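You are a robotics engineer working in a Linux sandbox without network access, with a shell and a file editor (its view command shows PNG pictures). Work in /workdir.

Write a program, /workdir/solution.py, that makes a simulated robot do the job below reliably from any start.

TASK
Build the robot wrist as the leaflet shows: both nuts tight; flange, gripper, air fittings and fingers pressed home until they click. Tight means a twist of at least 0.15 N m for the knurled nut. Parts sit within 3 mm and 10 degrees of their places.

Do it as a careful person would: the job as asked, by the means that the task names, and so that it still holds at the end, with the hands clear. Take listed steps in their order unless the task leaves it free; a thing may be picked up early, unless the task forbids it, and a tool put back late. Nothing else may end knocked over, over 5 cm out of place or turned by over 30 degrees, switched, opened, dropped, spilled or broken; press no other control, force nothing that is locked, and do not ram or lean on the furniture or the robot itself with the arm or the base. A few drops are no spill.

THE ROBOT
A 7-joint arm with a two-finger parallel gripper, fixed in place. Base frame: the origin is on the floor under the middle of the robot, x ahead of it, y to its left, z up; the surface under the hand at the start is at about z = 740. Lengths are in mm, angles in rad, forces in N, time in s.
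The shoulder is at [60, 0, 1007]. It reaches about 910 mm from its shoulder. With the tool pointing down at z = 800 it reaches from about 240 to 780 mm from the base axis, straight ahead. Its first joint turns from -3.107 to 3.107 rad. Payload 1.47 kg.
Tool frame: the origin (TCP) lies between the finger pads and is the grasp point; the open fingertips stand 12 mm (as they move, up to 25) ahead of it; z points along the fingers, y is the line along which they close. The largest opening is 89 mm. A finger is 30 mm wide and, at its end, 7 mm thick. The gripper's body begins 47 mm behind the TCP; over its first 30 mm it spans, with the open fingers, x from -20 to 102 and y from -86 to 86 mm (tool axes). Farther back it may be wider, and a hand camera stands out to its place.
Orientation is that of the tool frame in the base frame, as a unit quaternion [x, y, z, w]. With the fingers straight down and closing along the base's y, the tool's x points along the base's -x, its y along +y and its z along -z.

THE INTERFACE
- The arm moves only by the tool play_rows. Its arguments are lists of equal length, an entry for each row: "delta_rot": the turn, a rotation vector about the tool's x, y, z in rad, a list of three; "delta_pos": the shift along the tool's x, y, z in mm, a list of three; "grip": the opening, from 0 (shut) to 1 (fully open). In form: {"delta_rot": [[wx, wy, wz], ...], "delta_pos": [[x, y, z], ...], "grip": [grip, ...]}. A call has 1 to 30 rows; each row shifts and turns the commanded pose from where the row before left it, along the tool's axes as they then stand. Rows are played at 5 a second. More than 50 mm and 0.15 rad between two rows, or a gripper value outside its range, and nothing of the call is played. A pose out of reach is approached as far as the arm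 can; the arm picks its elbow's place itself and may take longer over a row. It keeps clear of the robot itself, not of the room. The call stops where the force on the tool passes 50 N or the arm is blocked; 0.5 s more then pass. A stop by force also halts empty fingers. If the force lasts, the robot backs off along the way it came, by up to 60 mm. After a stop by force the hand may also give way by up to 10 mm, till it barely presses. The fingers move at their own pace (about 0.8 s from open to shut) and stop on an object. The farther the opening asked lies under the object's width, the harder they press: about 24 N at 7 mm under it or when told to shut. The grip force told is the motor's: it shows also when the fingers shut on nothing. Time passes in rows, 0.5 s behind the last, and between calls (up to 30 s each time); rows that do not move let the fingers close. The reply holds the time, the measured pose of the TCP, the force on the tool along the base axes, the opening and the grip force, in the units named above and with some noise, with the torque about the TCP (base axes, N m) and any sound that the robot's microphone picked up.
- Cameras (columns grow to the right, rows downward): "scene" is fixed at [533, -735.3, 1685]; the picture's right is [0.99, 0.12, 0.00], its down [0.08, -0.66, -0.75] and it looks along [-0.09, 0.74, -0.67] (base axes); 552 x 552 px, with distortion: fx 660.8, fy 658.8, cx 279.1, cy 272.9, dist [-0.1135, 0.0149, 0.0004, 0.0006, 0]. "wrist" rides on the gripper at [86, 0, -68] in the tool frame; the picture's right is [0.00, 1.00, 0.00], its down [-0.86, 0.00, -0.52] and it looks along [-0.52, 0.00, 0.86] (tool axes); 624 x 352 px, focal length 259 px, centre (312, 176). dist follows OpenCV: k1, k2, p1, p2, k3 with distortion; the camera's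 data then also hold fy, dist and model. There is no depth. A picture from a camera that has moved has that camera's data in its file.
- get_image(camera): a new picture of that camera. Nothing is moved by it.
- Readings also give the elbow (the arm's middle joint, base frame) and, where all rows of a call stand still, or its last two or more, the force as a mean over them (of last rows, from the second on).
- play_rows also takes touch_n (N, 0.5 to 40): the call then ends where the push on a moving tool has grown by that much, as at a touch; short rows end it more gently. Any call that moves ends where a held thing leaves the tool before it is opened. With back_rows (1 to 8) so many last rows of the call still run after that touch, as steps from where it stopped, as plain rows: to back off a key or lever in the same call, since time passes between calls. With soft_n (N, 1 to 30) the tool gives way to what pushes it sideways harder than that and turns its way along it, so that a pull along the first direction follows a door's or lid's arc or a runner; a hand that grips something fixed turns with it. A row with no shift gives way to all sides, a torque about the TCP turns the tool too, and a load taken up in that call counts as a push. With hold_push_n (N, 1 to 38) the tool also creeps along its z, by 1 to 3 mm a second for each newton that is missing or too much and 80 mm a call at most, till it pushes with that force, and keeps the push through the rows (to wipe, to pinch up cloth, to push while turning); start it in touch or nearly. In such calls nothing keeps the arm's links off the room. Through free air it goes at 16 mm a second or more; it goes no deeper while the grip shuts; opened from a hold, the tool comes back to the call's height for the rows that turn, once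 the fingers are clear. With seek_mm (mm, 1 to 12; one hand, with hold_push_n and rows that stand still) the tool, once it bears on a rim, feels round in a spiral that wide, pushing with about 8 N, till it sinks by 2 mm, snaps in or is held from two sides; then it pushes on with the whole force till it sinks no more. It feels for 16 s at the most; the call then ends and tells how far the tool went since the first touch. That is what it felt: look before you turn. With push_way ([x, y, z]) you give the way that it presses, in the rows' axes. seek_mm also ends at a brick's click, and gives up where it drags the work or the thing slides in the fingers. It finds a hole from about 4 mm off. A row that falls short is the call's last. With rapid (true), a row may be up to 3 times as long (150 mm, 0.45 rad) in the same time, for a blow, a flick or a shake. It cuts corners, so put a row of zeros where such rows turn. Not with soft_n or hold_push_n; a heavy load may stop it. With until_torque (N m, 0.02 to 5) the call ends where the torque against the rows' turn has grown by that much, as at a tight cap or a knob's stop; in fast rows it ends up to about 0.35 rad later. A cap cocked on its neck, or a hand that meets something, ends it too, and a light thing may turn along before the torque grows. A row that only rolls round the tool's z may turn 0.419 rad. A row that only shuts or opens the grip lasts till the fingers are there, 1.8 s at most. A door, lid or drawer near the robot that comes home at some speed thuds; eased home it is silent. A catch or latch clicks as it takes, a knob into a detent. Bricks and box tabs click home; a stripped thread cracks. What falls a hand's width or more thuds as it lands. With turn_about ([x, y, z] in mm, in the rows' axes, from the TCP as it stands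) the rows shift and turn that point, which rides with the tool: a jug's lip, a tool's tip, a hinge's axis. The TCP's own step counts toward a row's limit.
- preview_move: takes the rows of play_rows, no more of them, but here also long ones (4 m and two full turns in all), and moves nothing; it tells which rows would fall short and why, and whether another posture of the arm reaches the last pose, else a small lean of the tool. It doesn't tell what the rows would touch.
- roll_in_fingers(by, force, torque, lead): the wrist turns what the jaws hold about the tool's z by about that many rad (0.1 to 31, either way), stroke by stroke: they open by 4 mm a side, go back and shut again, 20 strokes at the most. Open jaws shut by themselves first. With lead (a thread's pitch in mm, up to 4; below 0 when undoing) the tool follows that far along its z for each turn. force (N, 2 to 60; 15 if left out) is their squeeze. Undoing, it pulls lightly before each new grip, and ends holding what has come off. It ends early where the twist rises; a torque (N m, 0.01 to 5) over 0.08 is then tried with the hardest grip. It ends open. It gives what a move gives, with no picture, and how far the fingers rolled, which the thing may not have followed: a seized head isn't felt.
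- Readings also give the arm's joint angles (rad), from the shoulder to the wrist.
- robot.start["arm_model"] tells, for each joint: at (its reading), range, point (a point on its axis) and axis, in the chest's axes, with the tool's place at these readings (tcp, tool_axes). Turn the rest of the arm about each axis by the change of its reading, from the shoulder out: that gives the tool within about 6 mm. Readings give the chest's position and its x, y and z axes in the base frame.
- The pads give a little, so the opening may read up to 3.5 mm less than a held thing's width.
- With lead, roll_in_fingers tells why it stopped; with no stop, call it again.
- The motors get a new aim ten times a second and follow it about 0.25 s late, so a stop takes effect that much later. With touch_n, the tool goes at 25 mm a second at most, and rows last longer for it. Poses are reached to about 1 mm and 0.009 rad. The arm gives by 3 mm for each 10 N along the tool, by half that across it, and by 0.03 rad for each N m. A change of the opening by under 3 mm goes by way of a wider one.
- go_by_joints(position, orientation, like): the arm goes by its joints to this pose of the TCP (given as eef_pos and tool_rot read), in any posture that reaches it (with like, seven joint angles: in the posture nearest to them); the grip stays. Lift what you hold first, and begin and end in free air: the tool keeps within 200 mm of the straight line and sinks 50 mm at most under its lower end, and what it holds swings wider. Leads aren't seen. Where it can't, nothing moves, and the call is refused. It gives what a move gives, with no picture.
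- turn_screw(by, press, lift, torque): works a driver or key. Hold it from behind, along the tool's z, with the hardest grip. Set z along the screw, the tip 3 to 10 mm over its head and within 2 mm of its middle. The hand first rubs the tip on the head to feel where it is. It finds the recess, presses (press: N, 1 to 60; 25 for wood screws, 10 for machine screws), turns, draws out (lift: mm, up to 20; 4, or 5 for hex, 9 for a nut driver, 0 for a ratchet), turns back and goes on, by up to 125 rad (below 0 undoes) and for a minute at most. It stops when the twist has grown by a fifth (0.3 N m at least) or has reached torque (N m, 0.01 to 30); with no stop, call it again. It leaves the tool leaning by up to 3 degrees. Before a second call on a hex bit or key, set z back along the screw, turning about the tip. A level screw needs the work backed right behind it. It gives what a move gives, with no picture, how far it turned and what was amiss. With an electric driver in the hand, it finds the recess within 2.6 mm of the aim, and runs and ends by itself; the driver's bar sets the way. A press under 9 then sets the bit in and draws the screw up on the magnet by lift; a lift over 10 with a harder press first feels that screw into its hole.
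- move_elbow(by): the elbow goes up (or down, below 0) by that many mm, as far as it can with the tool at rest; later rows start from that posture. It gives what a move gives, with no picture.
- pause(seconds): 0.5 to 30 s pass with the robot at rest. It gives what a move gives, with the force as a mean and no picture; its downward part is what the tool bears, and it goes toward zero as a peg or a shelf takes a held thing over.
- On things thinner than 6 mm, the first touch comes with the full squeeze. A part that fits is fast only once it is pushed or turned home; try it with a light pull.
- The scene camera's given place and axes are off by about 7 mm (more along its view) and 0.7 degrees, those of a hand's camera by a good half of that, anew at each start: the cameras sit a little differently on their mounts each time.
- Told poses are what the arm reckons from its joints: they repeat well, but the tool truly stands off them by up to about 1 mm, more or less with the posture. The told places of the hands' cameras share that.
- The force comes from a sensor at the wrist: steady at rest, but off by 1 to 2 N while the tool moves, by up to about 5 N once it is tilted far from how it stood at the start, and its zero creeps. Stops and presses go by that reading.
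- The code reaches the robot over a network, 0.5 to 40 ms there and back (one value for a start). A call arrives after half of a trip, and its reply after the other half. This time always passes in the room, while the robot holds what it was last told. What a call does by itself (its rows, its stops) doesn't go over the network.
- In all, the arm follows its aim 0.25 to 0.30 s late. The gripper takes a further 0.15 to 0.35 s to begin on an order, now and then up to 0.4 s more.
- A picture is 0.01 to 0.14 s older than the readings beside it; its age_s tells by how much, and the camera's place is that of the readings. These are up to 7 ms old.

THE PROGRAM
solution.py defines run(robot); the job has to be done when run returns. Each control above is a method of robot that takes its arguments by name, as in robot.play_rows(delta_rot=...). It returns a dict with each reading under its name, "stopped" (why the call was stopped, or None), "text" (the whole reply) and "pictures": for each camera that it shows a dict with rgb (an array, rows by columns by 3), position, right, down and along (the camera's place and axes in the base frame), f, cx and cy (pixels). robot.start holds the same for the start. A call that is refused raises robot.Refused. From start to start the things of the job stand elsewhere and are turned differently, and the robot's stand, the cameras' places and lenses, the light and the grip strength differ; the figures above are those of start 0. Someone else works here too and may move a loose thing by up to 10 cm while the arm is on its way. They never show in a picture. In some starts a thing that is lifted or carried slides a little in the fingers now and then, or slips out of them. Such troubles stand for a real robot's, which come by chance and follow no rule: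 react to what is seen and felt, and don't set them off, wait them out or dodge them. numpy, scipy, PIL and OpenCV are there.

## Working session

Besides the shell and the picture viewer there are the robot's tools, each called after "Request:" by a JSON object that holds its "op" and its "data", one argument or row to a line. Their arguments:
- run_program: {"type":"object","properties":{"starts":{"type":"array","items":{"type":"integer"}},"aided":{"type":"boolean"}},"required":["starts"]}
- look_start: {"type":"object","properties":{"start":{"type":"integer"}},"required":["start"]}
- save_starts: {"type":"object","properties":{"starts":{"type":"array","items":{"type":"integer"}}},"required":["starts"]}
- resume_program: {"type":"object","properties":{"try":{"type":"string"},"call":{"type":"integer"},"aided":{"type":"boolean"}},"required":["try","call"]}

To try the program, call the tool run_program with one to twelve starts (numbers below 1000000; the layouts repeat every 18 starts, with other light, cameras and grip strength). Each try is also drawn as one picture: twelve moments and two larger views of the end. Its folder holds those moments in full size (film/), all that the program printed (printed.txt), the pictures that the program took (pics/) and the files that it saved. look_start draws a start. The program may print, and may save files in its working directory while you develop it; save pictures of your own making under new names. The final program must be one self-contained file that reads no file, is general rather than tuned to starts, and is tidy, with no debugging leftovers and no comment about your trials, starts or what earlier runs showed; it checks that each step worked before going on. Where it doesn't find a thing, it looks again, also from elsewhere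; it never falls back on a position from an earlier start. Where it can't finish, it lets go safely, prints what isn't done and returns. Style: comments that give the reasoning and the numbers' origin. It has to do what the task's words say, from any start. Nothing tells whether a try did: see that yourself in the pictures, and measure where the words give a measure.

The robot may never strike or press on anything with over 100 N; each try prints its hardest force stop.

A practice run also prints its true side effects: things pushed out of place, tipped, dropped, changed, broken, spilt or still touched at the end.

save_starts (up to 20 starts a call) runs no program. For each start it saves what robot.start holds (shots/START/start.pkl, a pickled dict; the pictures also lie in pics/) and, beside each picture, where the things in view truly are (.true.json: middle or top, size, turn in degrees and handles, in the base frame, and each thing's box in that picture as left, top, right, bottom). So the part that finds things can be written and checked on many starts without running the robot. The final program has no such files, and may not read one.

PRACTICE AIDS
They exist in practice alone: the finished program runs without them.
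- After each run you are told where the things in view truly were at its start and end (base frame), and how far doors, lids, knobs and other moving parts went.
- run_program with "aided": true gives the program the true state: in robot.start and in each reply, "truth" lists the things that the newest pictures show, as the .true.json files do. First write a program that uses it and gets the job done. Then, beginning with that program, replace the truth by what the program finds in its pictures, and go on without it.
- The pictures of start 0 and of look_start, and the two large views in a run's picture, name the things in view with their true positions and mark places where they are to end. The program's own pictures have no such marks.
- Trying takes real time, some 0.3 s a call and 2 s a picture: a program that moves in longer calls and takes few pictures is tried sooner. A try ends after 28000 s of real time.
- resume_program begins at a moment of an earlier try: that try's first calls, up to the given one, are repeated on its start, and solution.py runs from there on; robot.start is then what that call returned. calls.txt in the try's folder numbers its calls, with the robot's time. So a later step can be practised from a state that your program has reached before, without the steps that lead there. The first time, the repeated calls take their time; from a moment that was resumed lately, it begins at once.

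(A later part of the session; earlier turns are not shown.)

```bash
cd /workdir && cat src/30_arm.py src/40_vision.py
```

```text
# ----------------------------------------------------------------------------- the arm

OPEN = 89.0
SHOULDER = np.array([60.0, 0.0, 1007.0])
# From robot.start["arm_model"]: shoulder to elbow, elbow to wrist, and the wrist's place
# beside the tool's axis and behind the TCP.
UPPER_ARM, FOREARM, WRIST_ASIDE, WRIST_BEHIND = 297.7, 351.2, 76.0, 247.0
ROLL_LIMIT = 2.9  # the last joint ends at 3.05


def tip_length(opening):
    """How far the fingertips stand ahead of the TCP: they swing on links 54 mm long."""
    return 25.25 - 54.3 + np.sqrt(54.3 ** 2 - ((opening - 19) / 2) ** 2)


def spare_reach(tool):
    """By how much the arm could still stretch in this pose; below 0 it is out of reach."""
    x, y, z = apply(inv(tool), SHOULDER)
    return UPPER_ARM + FOREARM - np.hypot(np.hypot(x, y) - WRIST_ASIDE, z + WRIST_BEHIND)


def bearing_of(T):
    return np.arctan2(T[1, 3] - SHOULDER[1], T[0, 3] - SHOULDER[0])


def roll_of(tool):
    """About the last joint's angle: 0 with the camera facing away from the robot."""
    return wrap(bearing_of(tool) - yaw_of(tool))


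def within_reach(tool):
    """The pose, drawn in toward the robot till the elbow keeps a slight bend."""
    b = bearing_of(tool)
    while spare_reach(tool) < 4:
        tool = shifted(tool, -2 * np.cos(b), -2 * np.sin(b))
    return tool


def elbow_up(tool):
    """Joint angles near the pose with the whole arm in one upright plane.

    Left to itself the arm swings its elbow out and down, toward the things on the table.
    """
    b = bearing_of(tool)
    out = np.array([np.cos(b), np.sin(b), 0])
    lean = np.arcsin(tool[:3, 2] @ out)
    wrist = (tool[:3, 3] - WRIST_BEHIND * tool[:3, 2] - SHOULDER
             - WRIST_ASIDE * (np.cos(lean) * out + [0, 0, np.sin(lean)]))
    d = min(np.linalg.norm(wrist), UPPER_ARM + FOREARM - 0.1)
    rise = np.arccos((UPPER_ARM ** 2 + d ** 2 - FOREARM ** 2) / (2 * UPPER_ARM * d))
    bend = np.arccos((d ** 2 - UPPER_ARM ** 2 - FOREARM ** 2) / (2 * UPPER_ARM * FOREARM))
    # The elbow's offsets turn the two links by 0.177 and 0.223 rad against their joints.
    q2 = np.arctan2(wrist @ out, wrist[2]) - rise - 0.177
    q4 = bend + 0.4
    return [b, q2, 0.0, q4, 0.0, np.pi - lean - q2 - q4, roll_of(tool)]


class Arm:
    """Moves the tool to absolute poses.

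    Rows count from the commanded pose, not from the measured one, so that is kept here:
    aiming from the measured pose would add the last move's error to the next.
    """

    def __init__(self, robot):
        self.robot = robot
        self.read(robot.start)
        self.aim = self.tool.copy()
        self.grip = OPEN
        self.clicks = 0

    def read(self, reply):
        self.reply = reply
        self.tool = turn(Rotation.from_quat(reply["tool_rot"]).as_rotvec())
        self.tool[:3, 3] = reply["eef_pos"]
        self.opening = reply["opening"]
        self.force = np.array(reply.get("mean force", reply["force"]), float)
        if "snap" in str(reply.get("heard", "")):
            self.clicks += 1
        return reply["stopped"]

    def call(self, control, **arguments):
        """A control that moves the tool by itself; rows go on from where it ends."""
        stopped = self.read(getattr(self.robot, control)(**arguments))
        self.aim = self.tool.copy()
        return stopped

    def play(self, poses, **options):
        """Plays one row to each pose and returns why the arm stopped, if it did."""
        for first in range(0, len(poses), 30):
            path = [self.aim] + list(poses[first:first + 30])
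            rows = [inv(a) @ b for a, b in zip(path, path[1:])]
            stopped = self.read(self.robot.play_rows(
                delta_rot=[rotvec_of(row).tolist() for row in rows],
                delta_pos=[row[:3, 3].tolist() for row in rows],
                grip=[self.grip / OPEN] * len(rows), **options))
            self.aim = path[-1].copy()
            if stopped and "row's line" in stopped:
                way = path[-1][:3, 3] - path[0][:3, 3]
                way /= np.linalg.norm(way) + 1e-9
                self.aim[:3, 3] += way * (way @ (self.tool[:3, 3] - self.aim[:3, 3]))
            elif stopped or "hold_push_n" in options or "soft_n" in options:
                self.aim = self.tool.copy()
            if stopped:
                return stopped
        return None

    def line(self, start, end, step):
        shift, spin = end[:3, 3] - start[:3, 3], rotvec_of(inv(start) @ end)
        count = int(max(np.linalg.norm(shift) / step, np.linalg.norm(spin) / 0.12)) + 1
        return [shifted(start @ turn(spin * k / count), *(shift * k / count))
                for k in range(1, count + 1)]

    def move(self, *corners, step=30):
        """Straight through free air, by way of the corners."""
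        path, start = [], self.aim
        for corner in corners:
            path += self.line(start, corner, step) + [corner]
            start = corner
        stopped = self.play(path)
        if stopped:
            raise Trouble("the arm met something: " + stopped)
        if np.linalg.norm(self.tool[:3, 3] - self.aim[:3, 3]) > 1.5:
            self.aim = self.tool.copy()
            self.play(self.line(self.aim, corners[-1], step) + [corners[-1]])
            if np.linalg.norm(self.tool[:3, 3] - corners[-1][:3, 3]) > 2.5:
                self.aim = self.tool.copy()
                raise Trouble("the arm fell short of its aim")

    def feel(self, end, force, step=4):
        """Straight on till the push has grown by that force. True if it has."""
        return bool(self.play(self.line(self.aim, end, step) + [end], touch_n=force))

    def swing(self, tool):
        """A long move high over the table, ending with the elbow up."""
        try:
            stopped = self.call("go_by_joints", position=tool[:3, 3].tolist(),
                                orientation=Rotation.from_matrix(tool[:3, :3]).as_quat().tolist(),
                                like=[float(q) for q in elbow_up(tool)])
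        except self.robot.Refused as why:
            raise Trouble(f"no way to a pose: {why}")
        if stopped:
            raise Trouble("the arm met something: " + stopped)
        self.aim = tool.copy()

    def fingers(self, opening):
        self.grip = float(np.clip(opening, 0, OPEN))
        self.play([self.aim])


# ------------------------------------------------------------------------------ seeing

class View:
    """A picture of the wrist camera, and the hand as it stood then."""

    def __init__(self, picture, arm, mount):
        self.rgb = np.asarray(picture["rgb"])
        self.focal = picture["f"]
        self.centre = np.array([picture["cx"], picture["cy"]], float)
        axes = np.array([picture["right"], picture["down"], picture["along"]], float).T
        self.told = turn(Rotation.from_matrix(axes).as_rotvec())
        self.told[:3, 3] = picture["position"]
        self.tool, self.opening = arm.tool.copy(), arm.opening
        self.remount(mount)
        # Brightness, greenness and warmth, all as logarithms so that shade changes little.
        # Bare metal can be as bright as the green table, so greenness counts threefold.
        r, g, b = cv2.split(np.log(cv2.GaussianBlur(self.rgb.astype(np.float32), (0, 0), 0.6) + 25))
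        self.tones = cv2.merge([(r + g + b) / 3, 3 * (g - (r + b) / 2), r - b])

    def remount(self, mount):
        """Sets the camera's true pose from its shift and turn against the told one."""
        self.camera = self.told @ pose(*mount[:3]) @ turn(mount[3:])
        self.to_camera = inv(self.camera)

    def project(self, points):
        p = apply(self.to_camera, points)
        return p[..., :2] / np.maximum(p[..., 2:], 1) * self.focal + self.centre

    def on_level(self, pixels, z):
        """The points at that height which the pixels show."""
        xy = (np.asarray(pixels, float) - self.centre) / self.focal
        rays = np.concatenate([xy, np.ones_like(xy[..., :1])], -1) @ self.camera[:3, :3].T
        eye = self.camera[:3, 3]
        return eye + rays * (z - eye[2]) / np.minimum(rays[..., 2:], -0.01)

    def paint(self, solids, grow=0):
        """A mask of the pixels that the convex solids cover."""
        mask = np.zeros(self.rgb.shape[:2], np.uint8)
        for solid in solids:
            hull = cv2.convexHull(np.clip(self.project(solid), -2000, 2000).astype(np.float32))
            cv2.fillConvexPoly(mask, np.round(hull * 16).astype(np.int32), 1, shift=4)
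        return cv2.dilate(mask, np.ones((2 * grow + 1,) * 2, np.uint8)) if grow else mask

    def own_fingers(self):
        """The hand's fingers as solids: 7 mm thick at the end, wider toward their links."""
        tip, gap = tip_length(self.opening), self.opening / 2
        section = [(gap, tip), (gap + 8, tip), (gap + 19, tip - 45), (gap, tip - 62)]
        links = [(gap, tip - 44), (gap + 45, tip - 50), (gap + 45, -60), (gap - 5, -60)]
        return [apply(self.tool, [(x, s * y, z) for x in (-15.5, 15.5) for y, z in piece])
                for s in SIDES for piece in (section, links)]

    def cover(self, solids=(), fingers=True):
        """A mask of what can't be seen: behind the solids and along the picture's border."""
        mask = self.paint(list(solids) + (self.own_fingers() if fingers else []), grow=3)
        mask[:3] = mask[-3:] = mask[:, :3] = mask[:, -3:] = 1
        return mask

    def normals(self, edges, T):
        """Where edge samples of a thing in pose T lie in the picture, and their normals."""
        at = self.project(apply(T, edges[:, :3]))
        way = self.project(apply(T, edges[:, :3] + 0.1 * edges[:, 3:])) - at
        way /= np.linalg.norm(way, axis=1, keepdims=True) + 1e-9
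        return at, np.c_[way[:, 1], -way[:, 0]]

    def edges(self, kind, T):
        """The samples of a part's edges that this view can show."""
        if kind.outline is None:
            return kind.rims
        solid = kind.solids[kind.outline]
        order = cv2.convexHull(self.project(apply(T, solid)).astype(np.float32), returnPoints=False)
        silhouette = along_loop(solid[order[:, 0]], max(1.5, np.ptp(solid[:, 0]) / 40))
        return np.vstack([kind.rims, silhouette])

    def nearest_edges(self, at, normals, reach):
        """Offset (px) and strength of the strongest step near each sample, along its normal."""
        steps = np.arange(-reach - 1, reach + 1.01, 0.5)
        across = at[:, None] + normals[:, None] * steps[:, None]
        sideways = np.c_[-normals[:, 1], normals[:, 0]][:, None]
        profile = sum(sample(self.tones, across + k * sideways) for k in (-1, 0, 1)) / 3
        slope = np.linalg.norm(profile[:, 2:] - profile[:, :-2], axis=2)
        steps = steps[1:-1]
        best = np.argmax((slope * np.exp(-0.5 * (steps / reach) ** 2))[:, 1:-1], 1) + 1
        a, b, c = (slope[np.arange(len(at)), best + k] for k in (-1, 0, 1))
        offset = steps[best] + 0.5 * np.clip(0.5 * (a - c) / np.minimum(a - 2 * b + c, -1e-6), -1, 1)
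        # Grain alone gives slopes of up to about 0.03 a pixel; 0.1 is a plain edge.
        return offset, np.clip(b / 0.1, 0, 1) * (b > 0.03) * (np.abs(offset) < reach)

    def edge_field(self, blur):
        """The structure tensor, scaled so that every clear edge counts the same."""
        tones = cv2.GaussianBlur(self.tones, (0, 0), blur)
        gx, gy = (cv2.Sobel(tones, cv2.CV_32F, *d, scale=1 / 8) for d in ((1, 0), (0, 1)))
        xx, xy, yy = (gx * gx).sum(2), (gx * gy).sum(2), (gy * gy).sum(2)
        return cv2.merge([xx, xy, yy]) / (xx + yy + (0.06 / blur) ** 2)[..., None]


def sample(image, pixels, how=cv2.INTER_CUBIC):
    pixels = np.asarray(pixels, np.float32)
    grid = pixels if pixels.ndim == 3 else pixels[None]
    values = cv2.remap(image, grid, None, how, borderMode=cv2.BORDER_REPLICATE)
    return values if pixels.ndim == 3 else values[0]


def search(view, kind, guess, radius, yaws, cover):
    """The pose near the guess whose edges best lie on edges of the picture."""
    depth = apply(view.to_camera, apply(guess, [0, 0, kind.height]))[2]
    step = max(1.8 * depth / view.focal, radius / 20)
    tensor = view.edge_field(max(1.0, 0.6 * step * view.focal / depth))
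    tensor[cover > 0] = [0.15, 0, 0.15]  # what is hidden speaks neither for nor against
    ticks = np.arange(-np.ceil(radius / step), np.ceil(radius / step) + 1) * step
    shifts = np.array([(x, y, 0) for x in ticks for y in ticks if np.hypot(x, y) <= radius + step])
    best = (-1.0, guess)
    for yaw in yaws:
        T = guess @ pose(yaw=yaw)
        edges = view.edges(kind, T)
        edges = edges[::1 + len(edges) // 130]
        nx, ny = view.normals(edges, T)[1].T
        pixels = view.project(apply(T, edges[:, :3]) + shifts[:, None])
        t = sample(tensor, pixels, cv2.INTER_LINEAR)
        scores = (t[..., 0] * nx * nx + 2 * t[..., 1] * nx * ny + t[..., 2] * ny * ny).mean(1)
        if scores.max() > best[0]:
            best = (scores.max(), shifted(T, *shifts[scores.argmax()]))
    return best[1]


def fit(views, covers, kind, place, spreads, reaches=(3, 2, 1.5)):
    """Fits a part's edges to the pictures, to a fraction of a pixel.

    place(x) gives the pose for the parameters x, which are expected near 0 within their
    spreads. Returns x and the share of the visible edge samples that lie on an edge.
    """
    spreads = np.array(spreads, float)
    x, share = np.zeros(len(spreads)), 0.0
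    for reach in reaches:
        T, found, offsets = place(x), [], []
        for view, cover in zip(views, covers):
            edges = view.edges(kind, T)
            at, normals = view.normals(edges, T)
            seen = sample(cover, at, cv2.INTER_NEAREST) == 0
            if seen.any():
                offset, weight = view.nearest_edges(at[seen], normals[seen], reach)
                goal = at[seen] + normals[seen] * offset[:, None]
                found.append((view, edges[seen, :3], goal, normals[seen] * weight[:, None]))
                offsets.append(np.where(weight > 0.4, np.abs(offset), 9))
        if sum(map(len, offsets)) < 12:
            return x, 0.0
        share = float(np.mean(np.concatenate(offsets) < 1.0))

        def misfit(x):
            T = place(x)
            return np.concatenate([((view.project(apply(T, points)) - goal) * normals).sum(1)
                                   for view, points, goal, normals in found])

        # Gauss-Newton in units of the spreads. Samples that caught a wrong edge are
        # weighted down (Cauchy); a pixel of misfit counts as much as one spread.
        now = misfit(x)
        slopes = np.array([misfit(x + 1e-3 * d) - now for d in np.diag(spreads)]).T / 1e-3
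        change = np.zeros(len(x))
        for _ in range(8):
            weights = 1 / (1 + ((now + slopes @ change) / max(0.35, reach / 4)) ** 2)
            change = -np.linalg.solve(slopes.T * weights @ slopes + np.eye(len(x)),
                                      slopes.T @ (weights * now) + x / spreads)
        x = x + change * spreads
    return x, share


def locate(view, kind, guess, radius, swing=0.0, hidden=(), rise=1e-3):
    """Finds an upright part within radius and swing of a guess; gives its pose and share.

    rise is how uncertain its height is. Only a large part's size in the picture tells that.
    """
    cover = view.cover(hidden)
    start = guess
    if radius > 0:
        size = np.abs(kind.rims[:, :2]).max()
        count = int(np.ceil(swing / min(12 * DEG, 2.0 / size))) if kind.turns else 0
        start = search(view, kind, guess, radius, np.linspace(-swing, swing, 2 * count + 1)
                       if count else [0.0], cover)
    spreads = np.array([3, 3, rise, 0.3 if kind.turns else 1e-4])
    x, share = fit([view], [cover], kind, lambda x: start @ pose(*x), spreads)
    return start @ pose(*x), share


def calibrate(views, frame):
    """The camera's true place on its mount, from pictures of the frame from all round.

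    The task gives the mount's error as some 4 mm and 0.4 degrees. Returns the mount's
    six numbers, the frame's pose and the share of edge samples that agree.
    """
    kind, covers = KINDS["frame"], [view.cover() for view in views]

    def place(x):
        for view in views:
            view.remount(x[3:])
        return frame @ pose(x[0], x[1], 0, x[2])

    spreads = np.array([10, 10, 0.2] + [4] * 3 + [0.4 * DEG] * 3)
    x, share = fit(views, covers, kind, place, spreads, (10, 8, 6, 4, 3, 2, 1.5, 1.5))
    return x[3:], place(x), share
```

```bash
cd /workdir && cat src/50_survey.py src/60_plan.py
```

```text
# ------------------------------------------------------------------- surveying the table

CELL = 2.0                                # mm to a cell of the chart
CORNER, CELLS = (-300, -800), (680, 900)  # it covers all that the arm reaches ahead of it
# The way in which a colour differs from the table's, in the plane of log(R/G), log(B/G).
HUES = {"grey": 45, "red": -3, "orange": -36, "yellow": -68, "blue": 115, "green": -150}


def to_cells(points):
    return (np.asarray(points, float)[..., :2] - CORNER) / CELL


def from_cells(cells):
    return np.asarray(cells, float) * CELL + CORNER


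def off_table(view):
    """How each pixel's two hue values and brightness differ from the bare table's near it.

    The table is a pale but very even green. Where it is overexposed nothing can be told
    from it; the mask of that glare is the second result. None if there is too little table.
    """
    rgb = cv2.GaussianBlur(view.rgb.astype(np.float32), (0, 0), 0.7)
    r, g, b = cv2.split(np.log(rgb + 12))
    tones, clipped = cv2.merge([r - g, b - g, (r + g + b) / 3]), rgb[..., 1] > 249
    greenish = (g - (r + b) / 2 > 0.06) & (g > 4.3) & ~clipped
    if greenish.mean() < 0.02:
        return None
    tones -= np.median(tones[greenish], 0)
    bare = greenish & (np.abs(tones) < [0.05, 0.05, 0.3]).all(2)
    glare = clipped & (np.percentile(rgb[bare, 1], 95) > 240)

    def near(image, mask):
        blurred = [cv2.GaussianBlur(np.float32(i), (0, 0), 15) for i in (image * mask, mask)]
        return blurred[0] / (blurred[1] + 0.02)

    return cv2.merge([tone - near(tone, mask)
                      for tone, mask in zip(cv2.split(tones), (bare, bare, bare | glare))]), glare


class Chart:
    """Pictures from several places, laid onto the table's surface.

    In each layer a thing shows as the shadow that it would cast from the camera. It
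    stands where these shadows overlap, and their lengths tell its height.
    """

    def __init__(self, views):
        x, y = np.meshgrid(*[np.arange(n) for n in CELLS])
        floor = np.dstack([from_cells(np.dstack([x, y])), np.full(x.shape, TABLE)])
        self.eyes, self.tones, self.open, self.filled = [], [], [], []
        for view in views:
            tones, glare = off_table(view) or (None, None)
            if tones is None:
                continue
            pixels = np.clip(view.project(floor), -10, 1000)
            tones = sample(tones, pixels, cv2.INTER_LINEAR)
            # Bare metal differs from the table by 0.15 in hue. Where it mirrors the table
            # it is only darker, by some 0.25; soft shade reaches 0.1.
            hue, shade = np.hypot(tones[..., 0], tones[..., 1]), np.abs(tones[..., 2]) - 0.07
            self.filled.append(np.minimum(1, np.hypot(hue / 0.09, np.maximum(0, shade) / 0.18)))
            self.open.append(sample(view.cover() | glare, pixels, cv2.INTER_NEAREST) == 0)
            self.tones.append(tones)
            self.eyes.append(view.camera[:3, 3])
        if not self.eyes:
            raise Trouble("the table is not in sight")
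        votes = np.sum([seen * np.sign(0.4 - filled) for seen, filled in zip(self.open, self.filled)], 0)
        bare = cv2.morphologyEx((votes > 0).astype(np.uint8), cv2.MORPH_OPEN, np.ones((9, 9)))
        table = cv2.fillConvexPoly(0 * bare, cv2.convexHull(cv2.findNonZero(bare)), 1)
        self.table = (cv2.erode(table, np.ones((7, 7))) > 0) & (
            np.linalg.norm(floor[..., :2] - SHOULDER[:2], axis=2) < 930)
        self.open = [seen & self.table for seen in self.open]

    def taken(self, height=7.0):
        """Cells at that height that all pictures show filled by something not yet explained."""
        total, count, least = 0, 0, 1
        for eye, filled, seen in zip(self.eyes, self.filled, self.open):
            scale = 1 - height / (eye[2] - TABLE)
            lift = np.c_[scale * np.eye(2), (1 - scale) * to_cells(eye)]
            filled = cv2.warpAffine(filled, lift, CELLS)
            seen = cv2.warpAffine(seen.astype(np.uint8), lift, CELLS, flags=cv2.INTER_NEAREST)
            total, count = total + filled * seen, count + seen
            least = np.minimum(least, filled + 1 - seen)
        return ((total > 0.5 * count) & (least > 0.2)).astype(np.uint8)

    def shadow(self, layer, solids, corner=(0, 0), cells=CELLS):
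        eye, mask = self.eyes[layer], np.zeros(cells[::-1], np.uint8)
        for solid in solids:
            cast = eye + (solid - eye) * (TABLE - eye[2]) / np.minimum(solid[:, 2:] - eye[2], -30)
            hull = cv2.convexHull((to_cells(cast) - corner).astype(np.float32))
            cv2.fillConvexPoly(mask, np.round(hull * 16).astype(np.int32), 1, shift=4)
        return mask

    def account_for(self, solids, margin):
        """Takes what the solids hide out of the chart, and their shade within the margin."""
        solids = [np.vstack([solid, solid * [1, 1, 0] + [0, 0, TABLE]]) for solid in solids]
        ring = cv2.getStructuringElement(cv2.MORPH_ELLIPSE, (2 * int(margin / CELL) + 1,) * 2)
        for layer, seen in enumerate(self.open):
            seen &= cv2.dilate(self.shadow(layer, solids), ring) == 0

    def evidence(self, layer, window, colour):
        """For each cell: 1 for that colour, 0 for another or none, -1 for bare table."""
        a, b, light = cv2.split(self.tones[layer][window])
        filled, size = self.filled[layer][window], np.hypot(a, b)
        dark = np.clip((-0.45 - light) / 0.4, 0, 1)
        if colour in ("any", "black"):
            match = dark * (size < 0.25) if colour == "black" else 1.0
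        else:
            off = np.abs(wrap(np.arctan2(b, a) - HUES[colour] * DEG)) / DEG
            match = ((size < 0.25) * (1 - 0.5 * dark) if colour == "grey"
                     else np.clip((28 - off) / 16, 0, 1) * (size > 0.1))
        return ((filled * match - (1 - filled)) * self.open[layer][window]).astype(np.float32)

    def match(self, name, stance, spot, radius):
        """Where near the spot such a thing explains the pictures best.

        Gives the evidence that it covers, that as a share of all it covers, and the thing.
        """
        kind = KINDS[name]
        size = max(np.linalg.norm(apply(stance, solid)[:, :2], axis=1).max() for solid in kind.solids)
        top = max(apply(stance, solid)[:, 2].max() for solid in kind.solids)
        slack, half = int(radius / CELL) + 1, int((size + 1.5 * min(top, 55)) / CELL) + 2
        middle = np.clip(np.round(to_cells(spot)).astype(int), half + slack, np.array(CELLS) - half - slack - 1)
        window = tuple(slice(m - half - slack, m + half + slack + 1) for m in middle[::-1])
        layers = [(i, self.evidence(i, window, kind.colour))
                  for i, seen in enumerate(self.open) if seen[window].any()]
        repeats = (kind.turns if stance[2, 2] > 0.99 else 1)
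        count = int(min(60, 2 * np.pi * size / 5) / repeats) if repeats else 1
        best = (-np.inf, None)
        for yaw in np.arange(count) * 2 * np.pi / count / max(repeats, 1):
            thing = Thing(name, pose(*from_cells(middle), TABLE, yaw) @ stance)
            solids, gains = thing.solids(), np.zeros((2 * slack + 1,) * 2, np.float32)
            for i, evidence in layers:
                mask = self.shadow(i, solids, middle - half, (2 * half + 1,) * 2)
                gains += cv2.matchTemplate(evidence, mask.astype(np.float32), cv2.TM_CCORR)
            _, gain, _, at = cv2.minMaxLoc(gains)
            if gain > best[0]:
                best = (gain, Thing(name, shifted(thing.pose, *((np.array(at) - slack) * CELL))))
        gain, thing = best
        corner, solids = middle - half - slack, thing.solids()
        area = sum((self.shadow(i, solids, corner, evidence.shape) & self.open[i][window]).sum()
                   for i, evidence in layers)
        return gain, gain / max(area, 1), thing

    def leaflet(self):
        """The leaflet as a solid, from its foot: the longest straight edge on the table.

        It is an A3 sheet that leans back by 28 degrees against its prop.
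        """
        taken = self.taken(0)
        count, labels, stats, _ = cv2.connectedComponentsWithStats(taken)
        bare = np.any(self.open, 0) & (taken == 0)
        border = cv2.dilate(bare.astype(np.uint8), np.ones((3, 3))) > 0
        best = (0, None)
        for label in np.argsort(-stats[:, cv2.CC_STAT_AREA])[:5]:
            points = from_cells(np.argwhere((labels == label) & border & (taken > 0))[:, ::-1])
            if not len(points):
                continue
            ahead = np.arctan2(*(points.mean(0) - SHOULDER[:2])[::-1])
            for yaw in ahead + np.arange(-45, 45, 0.5) * DEG:
                depth, along = (points @ pose(yaw=yaw)[:2, :2]).T
                near = np.abs(depth - np.percentile(depth, 10)) < 4
                length = len(np.unique(along[near] // 10)) * 10
                if length > best[0]:
                    best = (length, yaw, depth[near].mean(), along[near].min(), along[near].max())
        if best[0] < 200:  # no other thing has so long an edge
            return None
        _, yaw, foot, first, last = best
        ends = (min(first, last - 420), max(last, first + 420))
        return apply(pose(0, 0, TABLE, yaw), [(foot + x, y, z) for z, xs in ((0, (0, 200)), (265, (138, 142)))
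                                               for x, y in zip(xs + xs[::-1], np.repeat(ends, 2))])

    def find(self, names):
        """Explains what is on the table by the named things, the thickest patch first.

        Gives the things that it found, and the best guesses at the patches left over.
        """
        trials, guesses = [], []
        for patch in range(len(names) + 20):
            depth = cv2.distanceTransform(self.taken(), cv2.DIST_L2, 5) * CELL
            _, thickness, _, cell = cv2.minMaxLoc(depth)
            if thickness < 3:
                break
            spot, matches = from_cells(cell), []
            for name in sorted(set(names)):
                kind = KINDS[name]
                size = max(np.abs(solid[:, :2]).max() for solid in kind.solids)
                if size > 0.5 * thickness and size < 6 * thickness:
                    matches.append(self.match(name, pose(z=kind.rests), spot, 8 + 0.8 * size))
            matches = [(gain * share, share, thing) for gain, share, thing in matches if share > 0.25]
            if matches:
                most, _, thing = max(matches, key=lambda m: m[0])
                trials += [(share * worth / most, patch, t) for worth, share, t in matches]
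                guesses.append((patch, thing))
                self.account_for(thing.solids(), 12 if thickness > 20 else 6)
            self.account_for([prism(disc(thickness, *spot), TABLE, TABLE + 7)], 4)
        names, found = list(names), {}
        for score, patch, thing in sorted(trials, key=lambda t: -t[0]):
            if thing.name in names and patch not in found and score > 0.15:
                thing.share = score
                found[patch] = thing
                names.remove(thing.name)
        return list(found.values()), [thing for patch, thing in guesses if patch not in found]


# ---------------------------------------------------------------------- choosing a grip

def skin(solids):
    """Points on the solids' upper edges and sides: the hand comes from above."""
    points = [np.zeros((0, 3))]
    for solid in solids:
        low, high = np.split(solid, 2)
        levels = np.arange(1, 0, -20 / max(20, np.linalg.norm(high[0] - low[0])))
        points += [along_loop(low + (high - low) * k, 5)[:, :3] for k in levels]
    return np.vstack(points)


def clearance(tool, openings, points):
    """The hand's least distance to the points and to the table, at each of the openings.

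    The hand is a set of boxes that are open toward the arm: x from, x to, y from, y to
    (on both sides) and their front end. Sizes are the task's and those seen in pictures.
    """
    boxes = [(-20, 20, 0, 70, -47), (62, 104, 0, 24, -47), (-42, 42, 0, 45, -77),
             (20, 70, 0, 10, -80)]
    lowest = np.inf
    for opening in openings:
        tip, gap = tip_length(opening), opening / 2
        boxes += [(-15, 15, gap, gap + 7.5, tip), (-15, 15, gap, gap + 10, tip - 7),
                  (-15, 15, gap, gap + 13, tip - 17), (-16, 16, gap, gap + 20, tip - 30),
                  (-20, 20, gap, 60 + 0.6 * gap, tip - 50)]
        lowest = min(lowest, apply(tool, [(-15, 0, tip), (15, 0, tip), (104, 0, -47)])[:, 2].min())
    p = apply(inv(tool), points)
    x, y, z = p[(np.hypot(p[:, 0], p[:, 1]) < 150) & (p[:, 2] < 60)].T[..., None]
    x0, x1, y0, y1, z1 = np.array(boxes).T
    out = np.array([np.maximum(x0 - x, x - x1), np.maximum(y0 - abs(y), abs(y) - y1), z - z1])
    distance = np.linalg.norm(np.maximum(out, 0), axis=0) + np.minimum(out.max(0), 0)
    return distance.min(initial=50) if lowest > TABLE + 1.5 else -1.0


def grip_on(kind, yaw, lean):
    """The tool's pose in a part's axes.

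    A leaning finger dips with one corner, so the part is then taken nearer to that corner.
    """
    toward_corner = np.clip(lean / (30 * DEG), -1, 1) * 9 if kind.rests == 0 else 0.0
    dip = (15 - abs(toward_corner)) * abs(np.sin(lean))
    tips = max(kind.tips, 2 + dip - kind.rests)
    return pointing_down(0, 0, tips, yaw, lean) @ pose(toward_corner, 0, -tip_length(kind.width))


def awkwardness(tool, headroom, openings, points):
    """The cost of working in this pose and up to headroom over it; infinite if it can't be."""
    if abs(roll_of(tool)) > ROLL_LIMIT or min(spare_reach(shifted(tool, z=h))
                                              for h in (0, headroom)) < 3:
        return np.inf
    room = clearance(tool, openings, points)
    if room < 0.5:
        return np.inf
    return 40 / (1 + min(room, 20)) + 0.3 * roll_of(tool) ** 2


GAPE = 16.0    # how much wider than a part the fingers come down around it
LET_GO = 4.0   # and how much they open to leave it


def best_landing(kind, grip, seat, points, upright=False):
    """The cheapest of the tool poses that bring a held part to its seat, with its cost."""
    count = kind.turns or 24
    tools = [seat @ pose(yaw=2 * np.pi * k / count) @ grip for k in range(count)]
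    costs = [awkwardness(tool, kind.lead + 6, (kind.width, kind.width + LET_GO), points)
             for tool in tools]
    return min(costs), tools[int(np.argmin(costs))]


def best_grip(thing, points, seat=None, seat_points=None, most_lean=40 * DEG):
    """The grip that leaves most room where the thing stands and, if given, at its seat.

    The hand leans only as far as the arm's reach makes it. None if there is no such grip.
    """
    kind = thing.kind
    yaws = kind.flats or np.arange(24) * np.pi / 12 + bearing_of(thing.pose) - yaw_of(thing.pose)
    best = (np.inf, None)
    for size in np.arange(0, most_lean + 1e-6, 4 * DEG):
        if best[0] < size / DEG:
            break
        for lean in {size, -size}:
            round_cost = None
            for yaw in yaws:
                grip = grip_on(kind, yaw, lean)
                cost = size / DEG + awkwardness(thing.pose @ grip, 30,
                                                (kind.width, kind.width + GAPE), points)
                if seat is not None and cost < best[0]:
                    if kind.turns or round_cost is None:
                        round_cost = best_landing(kind, grip, seat, seat_points)[0]
                    cost += round_cost
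                if cost < best[0]:
                    best = (cost, grip)
    return best[1]
```

```bash
cd /workdir && cat src/70_job.py sw.py tsurvey.py tmp/e4.py; ls tmp runs runs/016* | head -120
```

```text
# ----------------------------------------------------------------------------- the job

class Job:
    def __init__(self, robot):
        self.arm = Arm(robot)
        self.mount = np.zeros(6)
        self.frame = self.holder = None
        self.leaflet = np.zeros((0, 3))  # points on it
        self.loose = []                  # parts still to be fitted
        self.built = []                  # fitted parts, posed in the frame's axes
        self.held = self.grip = None     # the part in the hand, and the tool in its axes

    # -- what is where

    def look(self):
        picture = self.arm.robot.get_image(camera="wrist")["pictures"]["wrist"]
        return View(picture, self.arm, self.mount)

    def stack(self):
        return [Thing(part.name, self.frame.pose @ part.pose) for part in self.built]

    def solids(self, things):
        return [solid for thing in things if thing for solid in thing.solids()]

    def obstacles(self, but=None):
        things = [self.frame, self.holder] + self.stack() + self.loose
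        return np.vstack([skin(self.solids(t for t in things if t is not but)), self.leaflet])

    def in_hand(self):
        return self.held and Thing(self.held.name, self.arm.tool @ inv(self.grip))

    # -- getting about

    def aloft(self, tool):
        """The pose raised till fingers and load pass 15 mm over the wrist as it stands."""
        top = max([TABLE + ROD_TOP] + [s[:, 2].max() for s in self.solids(self.stack())])
        lowest = apply(tool, [(-15, 0, 25), (15, 0, 25)])[:, 2].min()
        if self.held:
            lowest = min(lowest, (tool @ inv(self.grip))[2, 3])
        return within_reach(shifted(tool, z=max(0, top + 15 - lowest)))

    def drawn_in(self, tool):
        """The pose drawn in so far that the hand can swing and roll before the leaflet."""
        high = self.leaflet[self.leaflet[:, 2] > tool[2, 3] - 60]
        limit = np.hypot(*(high[:, :2] - SHOULDER[:2]).T).min(initial=2000) - 110
        excess, b = max(0, np.hypot(*(tool[:2, 3] - SHOULDER[:2])) - limit), bearing_of(tool)
        return shifted(tool, -excess * np.cos(b), -excess * np.sin(b))

    def travel(self, tool):
        """Up, over and down to the pose."""
        arm = self.arm
        up, over = self.aloft(arm.aim), self.aloft(tool)
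        straight_up = within_reach(shifted(arm.aim, z=min(60, up[2, 3] - arm.aim[2, 3])))
        arm.move(straight_up, up, self.drawn_in(up))
        arm.swing(self.drawn_in(over))
        arm.move(over, within_reach(shifted(tool, z=min(40, over[2, 3] - tool[2, 3]))), tool)

    def vantage(self, thing, yaw, lean=0.0, ahead=None, gap=25.0):
        """A free tool pose from which the camera looks almost straight down on a thing."""
        kind = thing.kind
        if ahead is None:
            ahead = 14 + max(np.abs(solid[:, 0]).max() for solid in kind.solids)
        x, y, z = apply(thing.pose, [0, 0, kind.height])
        tool = pointing_down(x, y, z + gap + 13 + 15 * abs(np.sin(lean)), yaw, lean)
        out = np.array([np.cos(yaw), np.sin(yaw)])
        eye = apply(tool, [86, 0, -68])
        tool[:2, 3] += [x, y] + out * (ahead - (eye[2] - z) * np.sin(lean)) - eye[:2]
        points = self.obstacles()
        while clearance(within_reach(tool), [OPEN], points) < 12 and tool[2, 3] < 1050:
            tool = shifted(tool, z=10)
        return within_reach(tool)

    # -- the frame

    def calibrate(self):
        views, b = [], bearing_of(self.frame.pose)
        x, y = self.frame.pose[:2, 3]
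        for roll in np.radians([135, 45, -45, -135]):
            self.travel(within_reach(pointing_down(x, y, TABLE + ROD_TOP + 40, b - roll)))
            views.append(self.look())
        guess, _ = locate(views[0], self.frame.kind, self.frame.pose, 15, 8 * DEG)
        self.mount, self.frame.pose, share = calibrate(views, guess)
        log("mount", self.mount[:3], self.mount[3:] / DEG, "frame", self.frame.pose, share)

    def refind_frame(self, view):
        hidden = self.solids(self.stack() + [self.in_hand()])
        found, share = locate(view, self.frame.kind, self.frame.pose, 0, hidden=hidden, rise=1.0)
        log("   frame", inv(self.frame.pose) @ found, share)
        if share > 0.5:
            self.frame.pose = found

    # -- picking

    def inspect(self, thing, tool):
        kind = thing.kind
        lean = np.arcsin(tool[2, 0])
        self.travel(self.vantage(thing, yaw_of(tool), lean))
        view = self.look()
        swing = 25 * DEG
        found, share = locate(view, kind, thing.pose, 12, swing)
        log("   seen", inv(thing.pose) @ found, share)
        show(view, kind, found)
        if share < 0.55:
            raise Trouble(f"the {thing.name} is not where it was")
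        thing.pose = found

    def pick(self, thing, seat):
        arm, kind = self.arm, thing.kind
        points = self.obstacles(but=thing)
        grip = best_grip(thing, points, seat, points)
        if grip is None:
            raise Trouble(f"no room to grip the {thing.name}")
        arm.grip = OPEN
        self.inspect(thing, thing.pose @ grip)
        tool = thing.pose @ grip
        arm.grip = kind.width + GAPE
        above = shifted(tool, z=kind.height - kind.tips + 6)
        arm.move(within_reach(shifted(above, z=max(0, arm.aim[2, 3] - above[2, 3]))), above)
        if arm.feel(tool, 4):
            raise Trouble(f"the fingers met something on their way down to the {thing.name}")
        arm.fingers(0)
        log("   gripped", arm.opening, arm.reply["grasp_force"], arm.force, inv(tool) @ arm.tool)
        if not kind.width - 4 < arm.opening < kind.width + 1.5:
            raise Trouble(f"the fingers shut to {arm.opening} mm on the {thing.name}")
        # The pads have centred the part and turned it parallel to themselves.
        part = inv(arm.tool) @ thing.pose
        part[1, 3] = 0
        self.held, self.grip = thing, inv(part)
        self.loose.remove(thing)

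    def check_hold(self, view):
        kind, part = self.held.kind, inv(self.grip)

        def place(x):
            return view.tool @ pose(*x[:3]) @ part

        x, share = fit([view], [view.cover(fingers=False)], kind, place, np.array([1, .5, .1]))
        log("   in hand", x, share, self.arm.opening)
        show(view, kind, place(x))

    # -- fitting

    def put(self, place):
        arm, kind = self.arm, self.held.kind
        seat = self.frame.pose @ place
        cost, tool = best_landing(kind, self.grip, seat, self.obstacles())
        log("   landing", cost, roll_of(tool) / DEG, clearance(tool, (kind.width, kind.width + LET_GO), self.obstacles()))
        on_frame = inv(self.frame.pose) @ tool
        self.travel(self.aloft(tool @ pose(0, 70, 0)))
        view = self.look()
        self.refind_frame(view)
        self.check_hold(view)
        tool = self.frame.pose @ on_frame
        arm.move(self.aloft(tool), shifted(tool, z=kind.lead + 5))
        if self.held.name == "knurled nut":
            self.screw_down(tool)
        else:
            self.insert(tool)
            arm.fingers(kind.width + LET_GO)
        self.built.append(Thing(self.held.name, place))
        self.held = None
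        arm.move(self.aloft(arm.aim))

    def insert(self, tool):
        arm, kind = self.arm, self.held.kind
        for attempt in range(3):
            touched = arm.feel(shifted(tool, z=-4), 5)
            log("   touch", touched, arm.tool[:3, 3] - tool[:3, 3], arm.force, arm.reply["ft_torque"], [k for k in extra(arm.reply) if "stopped" not in k])
            if arm.tool[2, 3] - tool[2, 3] < 2 and not kind.clicks:
                return
            arm.play([arm.aim] * 5, hold_push_n=25 if kind.clicks else 10, seek_mm=3)
            log("   seek", arm.tool[:3, 3] - tool[:3, 3], arm.force, extra(arm.reply))
            if arm.tool[2, 3] - tool[2, 3] < 2:
                return

    def screw_down(self, tool):
        arm = self.arm
        self.insert(shifted(tool, z=6))
        for _ in range(3):
            stopped = arm.call("roll_in_fingers", by=31, force=15, torque=0.25, lead=1.0)
            log("   roll", arm.reply["t"], arm.tool[:3, 3] - tool[:3, 3], arm.opening, extra(arm.reply))
            arm.grip = arm.opening
            if stopped:
                break

    def check_fitted(self):
        part = self.stack()[-1]
        self.arm.grip = OPEN
        self.arm.move(self.aloft(self.arm.aim @ pose(-25, 0, 0)))
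        view = self.look()
        self.refind_frame(view)
        part = self.stack()[-1]
        found, share = locate(view, part.kind, part.pose, 3, 10 * DEG)
        log("   fitted", inv(part.pose) @ found, share)
        show(view, part.kind, found)

    def step(self, name, x, y, z):
        place = pose(x, y, z)
        thing = next(t for t in self.loose if t.name == name)
        self.pick(thing, self.frame.pose @ place)
        self.put(place)
        self.check_fitted()


import glob,json,pickle,cv2,numpy as np,types
def load_src(upto='99'):
    ns={}
    exec('\n'.join(open(f).read() for f in sorted(glob.glob('/workdir/src/*.py')) if f.split('/')[-1][:2]<=upto),ns)
    return ns
def view_of(ns,png,opening=0,mount=np.zeros(6)):
    j=json.load(open(png[:-4]+'.json')); j['rgb']=cv2.imread(png)[:,:,::-1].copy()
    C=np.eye(4); C[:3,:3]=np.array([j['right'],j['down'],j['along']]).T; C[:3,3]=j['position']
    M=np.eye(4); a=np.arcsin(.5176); M[:3,:3]=np.array([[0,1,0],[-np.cos(a),0,-np.sin(a)],[-np.sin(a),0,np.cos(a)]]).T; M[:3,3]=[86,0,-68]
    return ns['View'](j,types.SimpleNamespace(tool=C@np.linalg.inv(M),opening=opening),mount)
def sweep(ns,n):
    d=f'runs/016_start{n}' if 0<n<9 else f'runs/017_start{n}'
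    return [view_of(ns,f) for f in sorted(glob.glob(d+'/pics/*_wrist.png'))[1:10]]
def truth(n):
    out={}
    L=[]
    for m in (n,n+18):
        for f in glob.glob(f'shots/{m}/pics/*.true.json'): L+=json.load(open(f))['things']
    for f in glob.glob(f'runs/017_start{n}/sweep.pkl'):
        for v in pickle.load(open(f,'rb'))['views']: L+=v['truth']
    for t in L: out[t['name'],round(t['centre'][0]),round(t['centre'][1])]=t
    return list(out.values())
import sys,time
from sw import *
ns=load_src('50'); globals().update(ns)
names=['frame','holder']+[s[0] for s in STEPS if s[0] not in('driver board','ball bearing')]
ims=[]
for n in map(int,sys.argv[1:]):
    V=sweep(ns,n); [v.remount(pickle.load(open('tmp/mounts.pkl','rb'))[n]) for v in V]; t0=time.time(); c=Chart(V); tk=c.taken()
    im=np.dstack([np.where(c.table,60+150*tk,0)]*3).astype(np.uint8); im[c.table&~np.any(c.open,0)]=(80,0,0)
    L=c.leaflet()
    if L is not None:
        c.account_for([L],16); cv2.polylines(im,[to_cells(L[:4]).astype(np.int32)],1,(0,255,255))
    found,strays=c.find(names); dt=time.time()-t0
    T=truth(n); out=[]
    miss=list(names)
    for f in found:
        miss.remove(f.name)
        d=[np.hypot(*(f.pose[:2,3]-t['centre'][:2])) for t in T if t['name'].replace('wrist ','')==f.name]
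        if d and min(d)>6.5 and f.name not in('air fitting','gripper finger'): out.append('%s off %.0f'%(f.name,min(d)))
        cv2.putText(im,'%s%.0f'%(f.name.split()[0][:2]+f.name.split()[-1][0],f.share*100),tuple(to_cells(f.pose[:2,3]).astype(int)+[4,-4]),0,.33,(0,255,0))
        for s in f.solids()[:2]: cv2.polylines(im,[to_cells(s[:len(s)//2]).round().astype(np.int32)],1,(0,0,255))
    for s in strays: cv2.circle(im,tuple(to_cells(s.pose[:2,3]).astype(int)),6,(255,0,255))
    print(n,'%.0fs'%dt,'miss',miss,out,'strays',[s.name for s in strays],'leaflet',L is not None and round(np.linalg.norm(L[0]-L[3])),'min share %.2f'%min(f.share for f in found),[round(f.share,2) for f in found if f.name in('long spacer','output shaft')])
    ims.append(im[170:860,100:650])
if ims: ims+= [ims[0]*0]*(-len(ims)%3); cv2.imwrite('tmp/a.png',np.vstack([np.hstack(ims[i:i+3]) for i in range(0,min(len(ims),6),3)]))

def run(robot):
    r=_Robot(robot); arm=Arm(r); data=[]; truth=list(robot.start['truth'])
    arm.grip=0; arm.play([arm.aim])
    for k,b in enumerate(np.radians(np.arange(-60,101,20))):
        rad,lean=((400,22),(550,35))[k%2]
        arm.swing(pointing_down(SHOULDER[0]+rad*np.cos(b),rad*np.sin(b),1070,b,lean*DEG))
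        t=arm.tool.copy()
        d=r.get_image(camera='wrist'); p=d['pictures']['wrist']
        data.append(dict(pic=dict(p),tool=arm.tool.copy(),opening=arm.opening,truth=d['truth']))
    _pk.dump(dict(views=data,truth=truth),open('sweep.pkl','wb'))
    if abs(robot.start['eef_pos'][0]-361.4)<.3:
        for yaw in (0.3,1.6):
          for side in (70,-70):
            T=pointing_down(440,160,930,yaw)
            arm.swing(shifted(T,z=30)@pose(0,side,0)); arm.move(shifted(T,z=30),shifted(T,z=10)); e=arm.tool[:3,3]-arm.aim[:3,3]; log('over',e)
            arm.feel(shifted(T,z=4),5,step=2); e=arm.tool[:3,3]-arm.aim[:3,3]; log('  down',e)
            arm.feel(shifted(T,-e[0],-e[1],-2),5,step=2); log('  corrected',arm.tool[:3,3]-shifted(T,z=-2)[:3,3])
            arm.feel(shifted(arm.aim,z=-6),5,step=1); log('  on',arm.tool[:3,3]-shifted(T,z=-8)[:3,3])
            arm.feel(shifted(arm.aim,z=-25),5,step=4); log('  on',arm.tool[:3,3]-shifted(T,z=-33)[:3,3])
runs:
002_start0
004_start0
005_start0
006_start0
007_start0
008_start0
009_start0
010_start0
011_start0
012_start0
013_start0
014_start0
015_start0
016_start0
016_start1
016_start2
016_start3
016_start4
016_start5
016_start6
016_start7
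016_start8
017_start0
017_start10
017_start11
017_start12
017_start13
017_start14
017_start15
017_start16
017_start17
017_start9

runs/016_start0:
calls.txt
film
film.png
pics
printed.txt
solution.py

runs/016_start1:
calls.txt
film
film.png
pics
printed.txt
solution.py

runs/016_start2:
calls.txt
film
film.png
pics
printed.txt
solution.py

runs/016_start3:
calls.txt
film
film.png
pics
printed.txt
solution.py

runs/016_start4:
calls.txt
film
film.png
pics
printed.txt
solution.py

runs/016_start5:
calls.txt
film
film.png
pics
printed.txt
solution.py

runs/016_start6:
calls.txt
film
film.png
pics
printed.txt
solution.py

runs/016_start7:
calls.txt
film
film.png
pics
printed.txt
solution.py

runs/016_start8:
calls.txt
film
film.png
pics
printed.txt
solution.py

tmp:
a.png
b.png
cal.py
col.py
e1.py
e2.py
e3.py
e4.py
m18.png
mount0.pkl
mounts.pkl
o1.txt
o2.txt
```

View /workdir/start0/pics/000_scene.png

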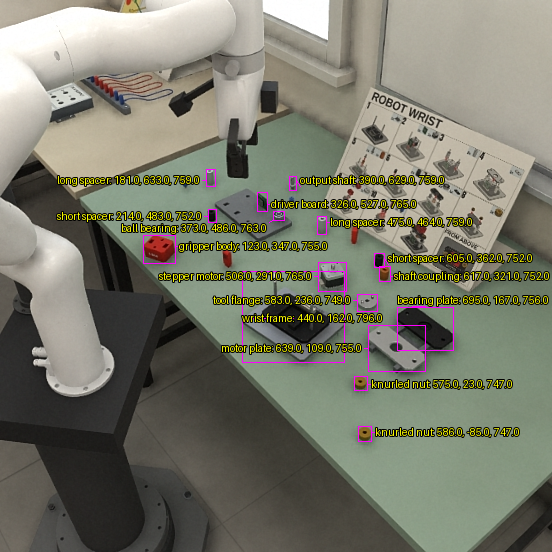

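```bash
cd /workdir && cat tmp/cal.py; python3 -c "
import cv2,glob,numpy as np
f=sorted(glob.glob('runs/017_start9/pics/*_wrist.png'))[1:10]
im=[cv2.imread(x) for x in f]
cv2.imwrite('tmp/b.png',np.vstack([np.hstack(im[i:i+3]) for i in (0,3,6)]))
import pickle;m=pickle.load(open('tmp/mounts.pkl','rb'))
np.set_printoptions(precision=2,suppress=True)
for k in m: print(k,m[k][:3],np.degrees(m[k][3:]))
"
```

```text
import sys,time; sys.path.insert(0,'.')
from sw import *
ns=load_src('50'); globals().update(ns)
np.set_printoptions(precision=1,suppress=True,linewidth=200)
out={}
for n in range(18):
    V=sweep(ns,n); T=truth(n)
    t=[t for t in T if t['name']=='wrist frame'][0]; P=pose(*t['centre'][:2],740,t['yaw']*DEG); k=KINDS['frame']
    W=[v for v in V if (sample(v.cover(),v.project(apply(P,k.rims[:,:3])),cv2.INTER_NEAREST)==0).mean()>.5]
    before=[(inv(P)@locate(v,k,P,15)[0])[:2,3] for v in W]
    covers=[v.cover() for v in W]
    def place(x):
        for v in W: v.remount(x)
        return P
    x,share=fit(W,covers,k,place,np.array([4]*3+[.4*DEG]*3),(10,8,6,4,3,2,1.5,1.5)); place(x); out[n]=x
    after=[(inv(P)@locate(v,k,P,15)[0])[:2,3] for v in W]
    print(n,x[:3],x[3:]/DEG,'%.2f'%share,'before',np.hypot(*np.array(before).T),'after',np.hypot(*np.array(after).T))
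pickle.dump(out,open('tmp/mounts.pkl','wb'))
0 [-0.09  1.45  4.28] [ 0.22 -0.08 -0.3 ]
1 [ 1.36 -1.81 -3.3 ] [ 0.39  0.4  -0.16]
2 [ -0.07   0.9  -12.42] [ 0.33  0.22 -0.21]
3 [-2.44 -7.12  0.28] [ 0.05 -0.44  0.04]
4 [ 0.55 -1.26 -0.88] [ 0.15 -0.    0.13]
5 [ 3.38  1.14 -4.16] [-0.03 -0.25 -0.05]
6 [ 2.18  6.6  -2.31] [-0.16  0.18 -0.3 ]
7 [  2.04   4.11 -16.05] [0.01 0.16 0.19]
8 [ 0.41  1.45 -1.83] [0.01 0.18 0.07]
9 [-2.54  3.51 -3.7 ] [ 0.05 -0.24 -0.06]
10 [0.33 4.09 3.27] [-0.21  0.05  0.23]
11 [-0.23  3.17  5.44] [ 0.26  0.05 -0.06]
12 [-4.73 -0.53  2.16] [-0.05 -0.01  0.03]
13 [ 2.63 -0.05  6.27] [ 0.03 -0.23  0.21]
14 [-0.14  3.49  5.35] [ 0.27 -0.47  0.14]
15 [-0.98 -0.49  5.19] [-0.43  0.46 -0.45]
16 [4.25 3.9  1.13] [-0.08  0.01  0.01]
17 [ 3.88 -0.17 -1.62] [ 0.29 -0.36 -0.04]
```

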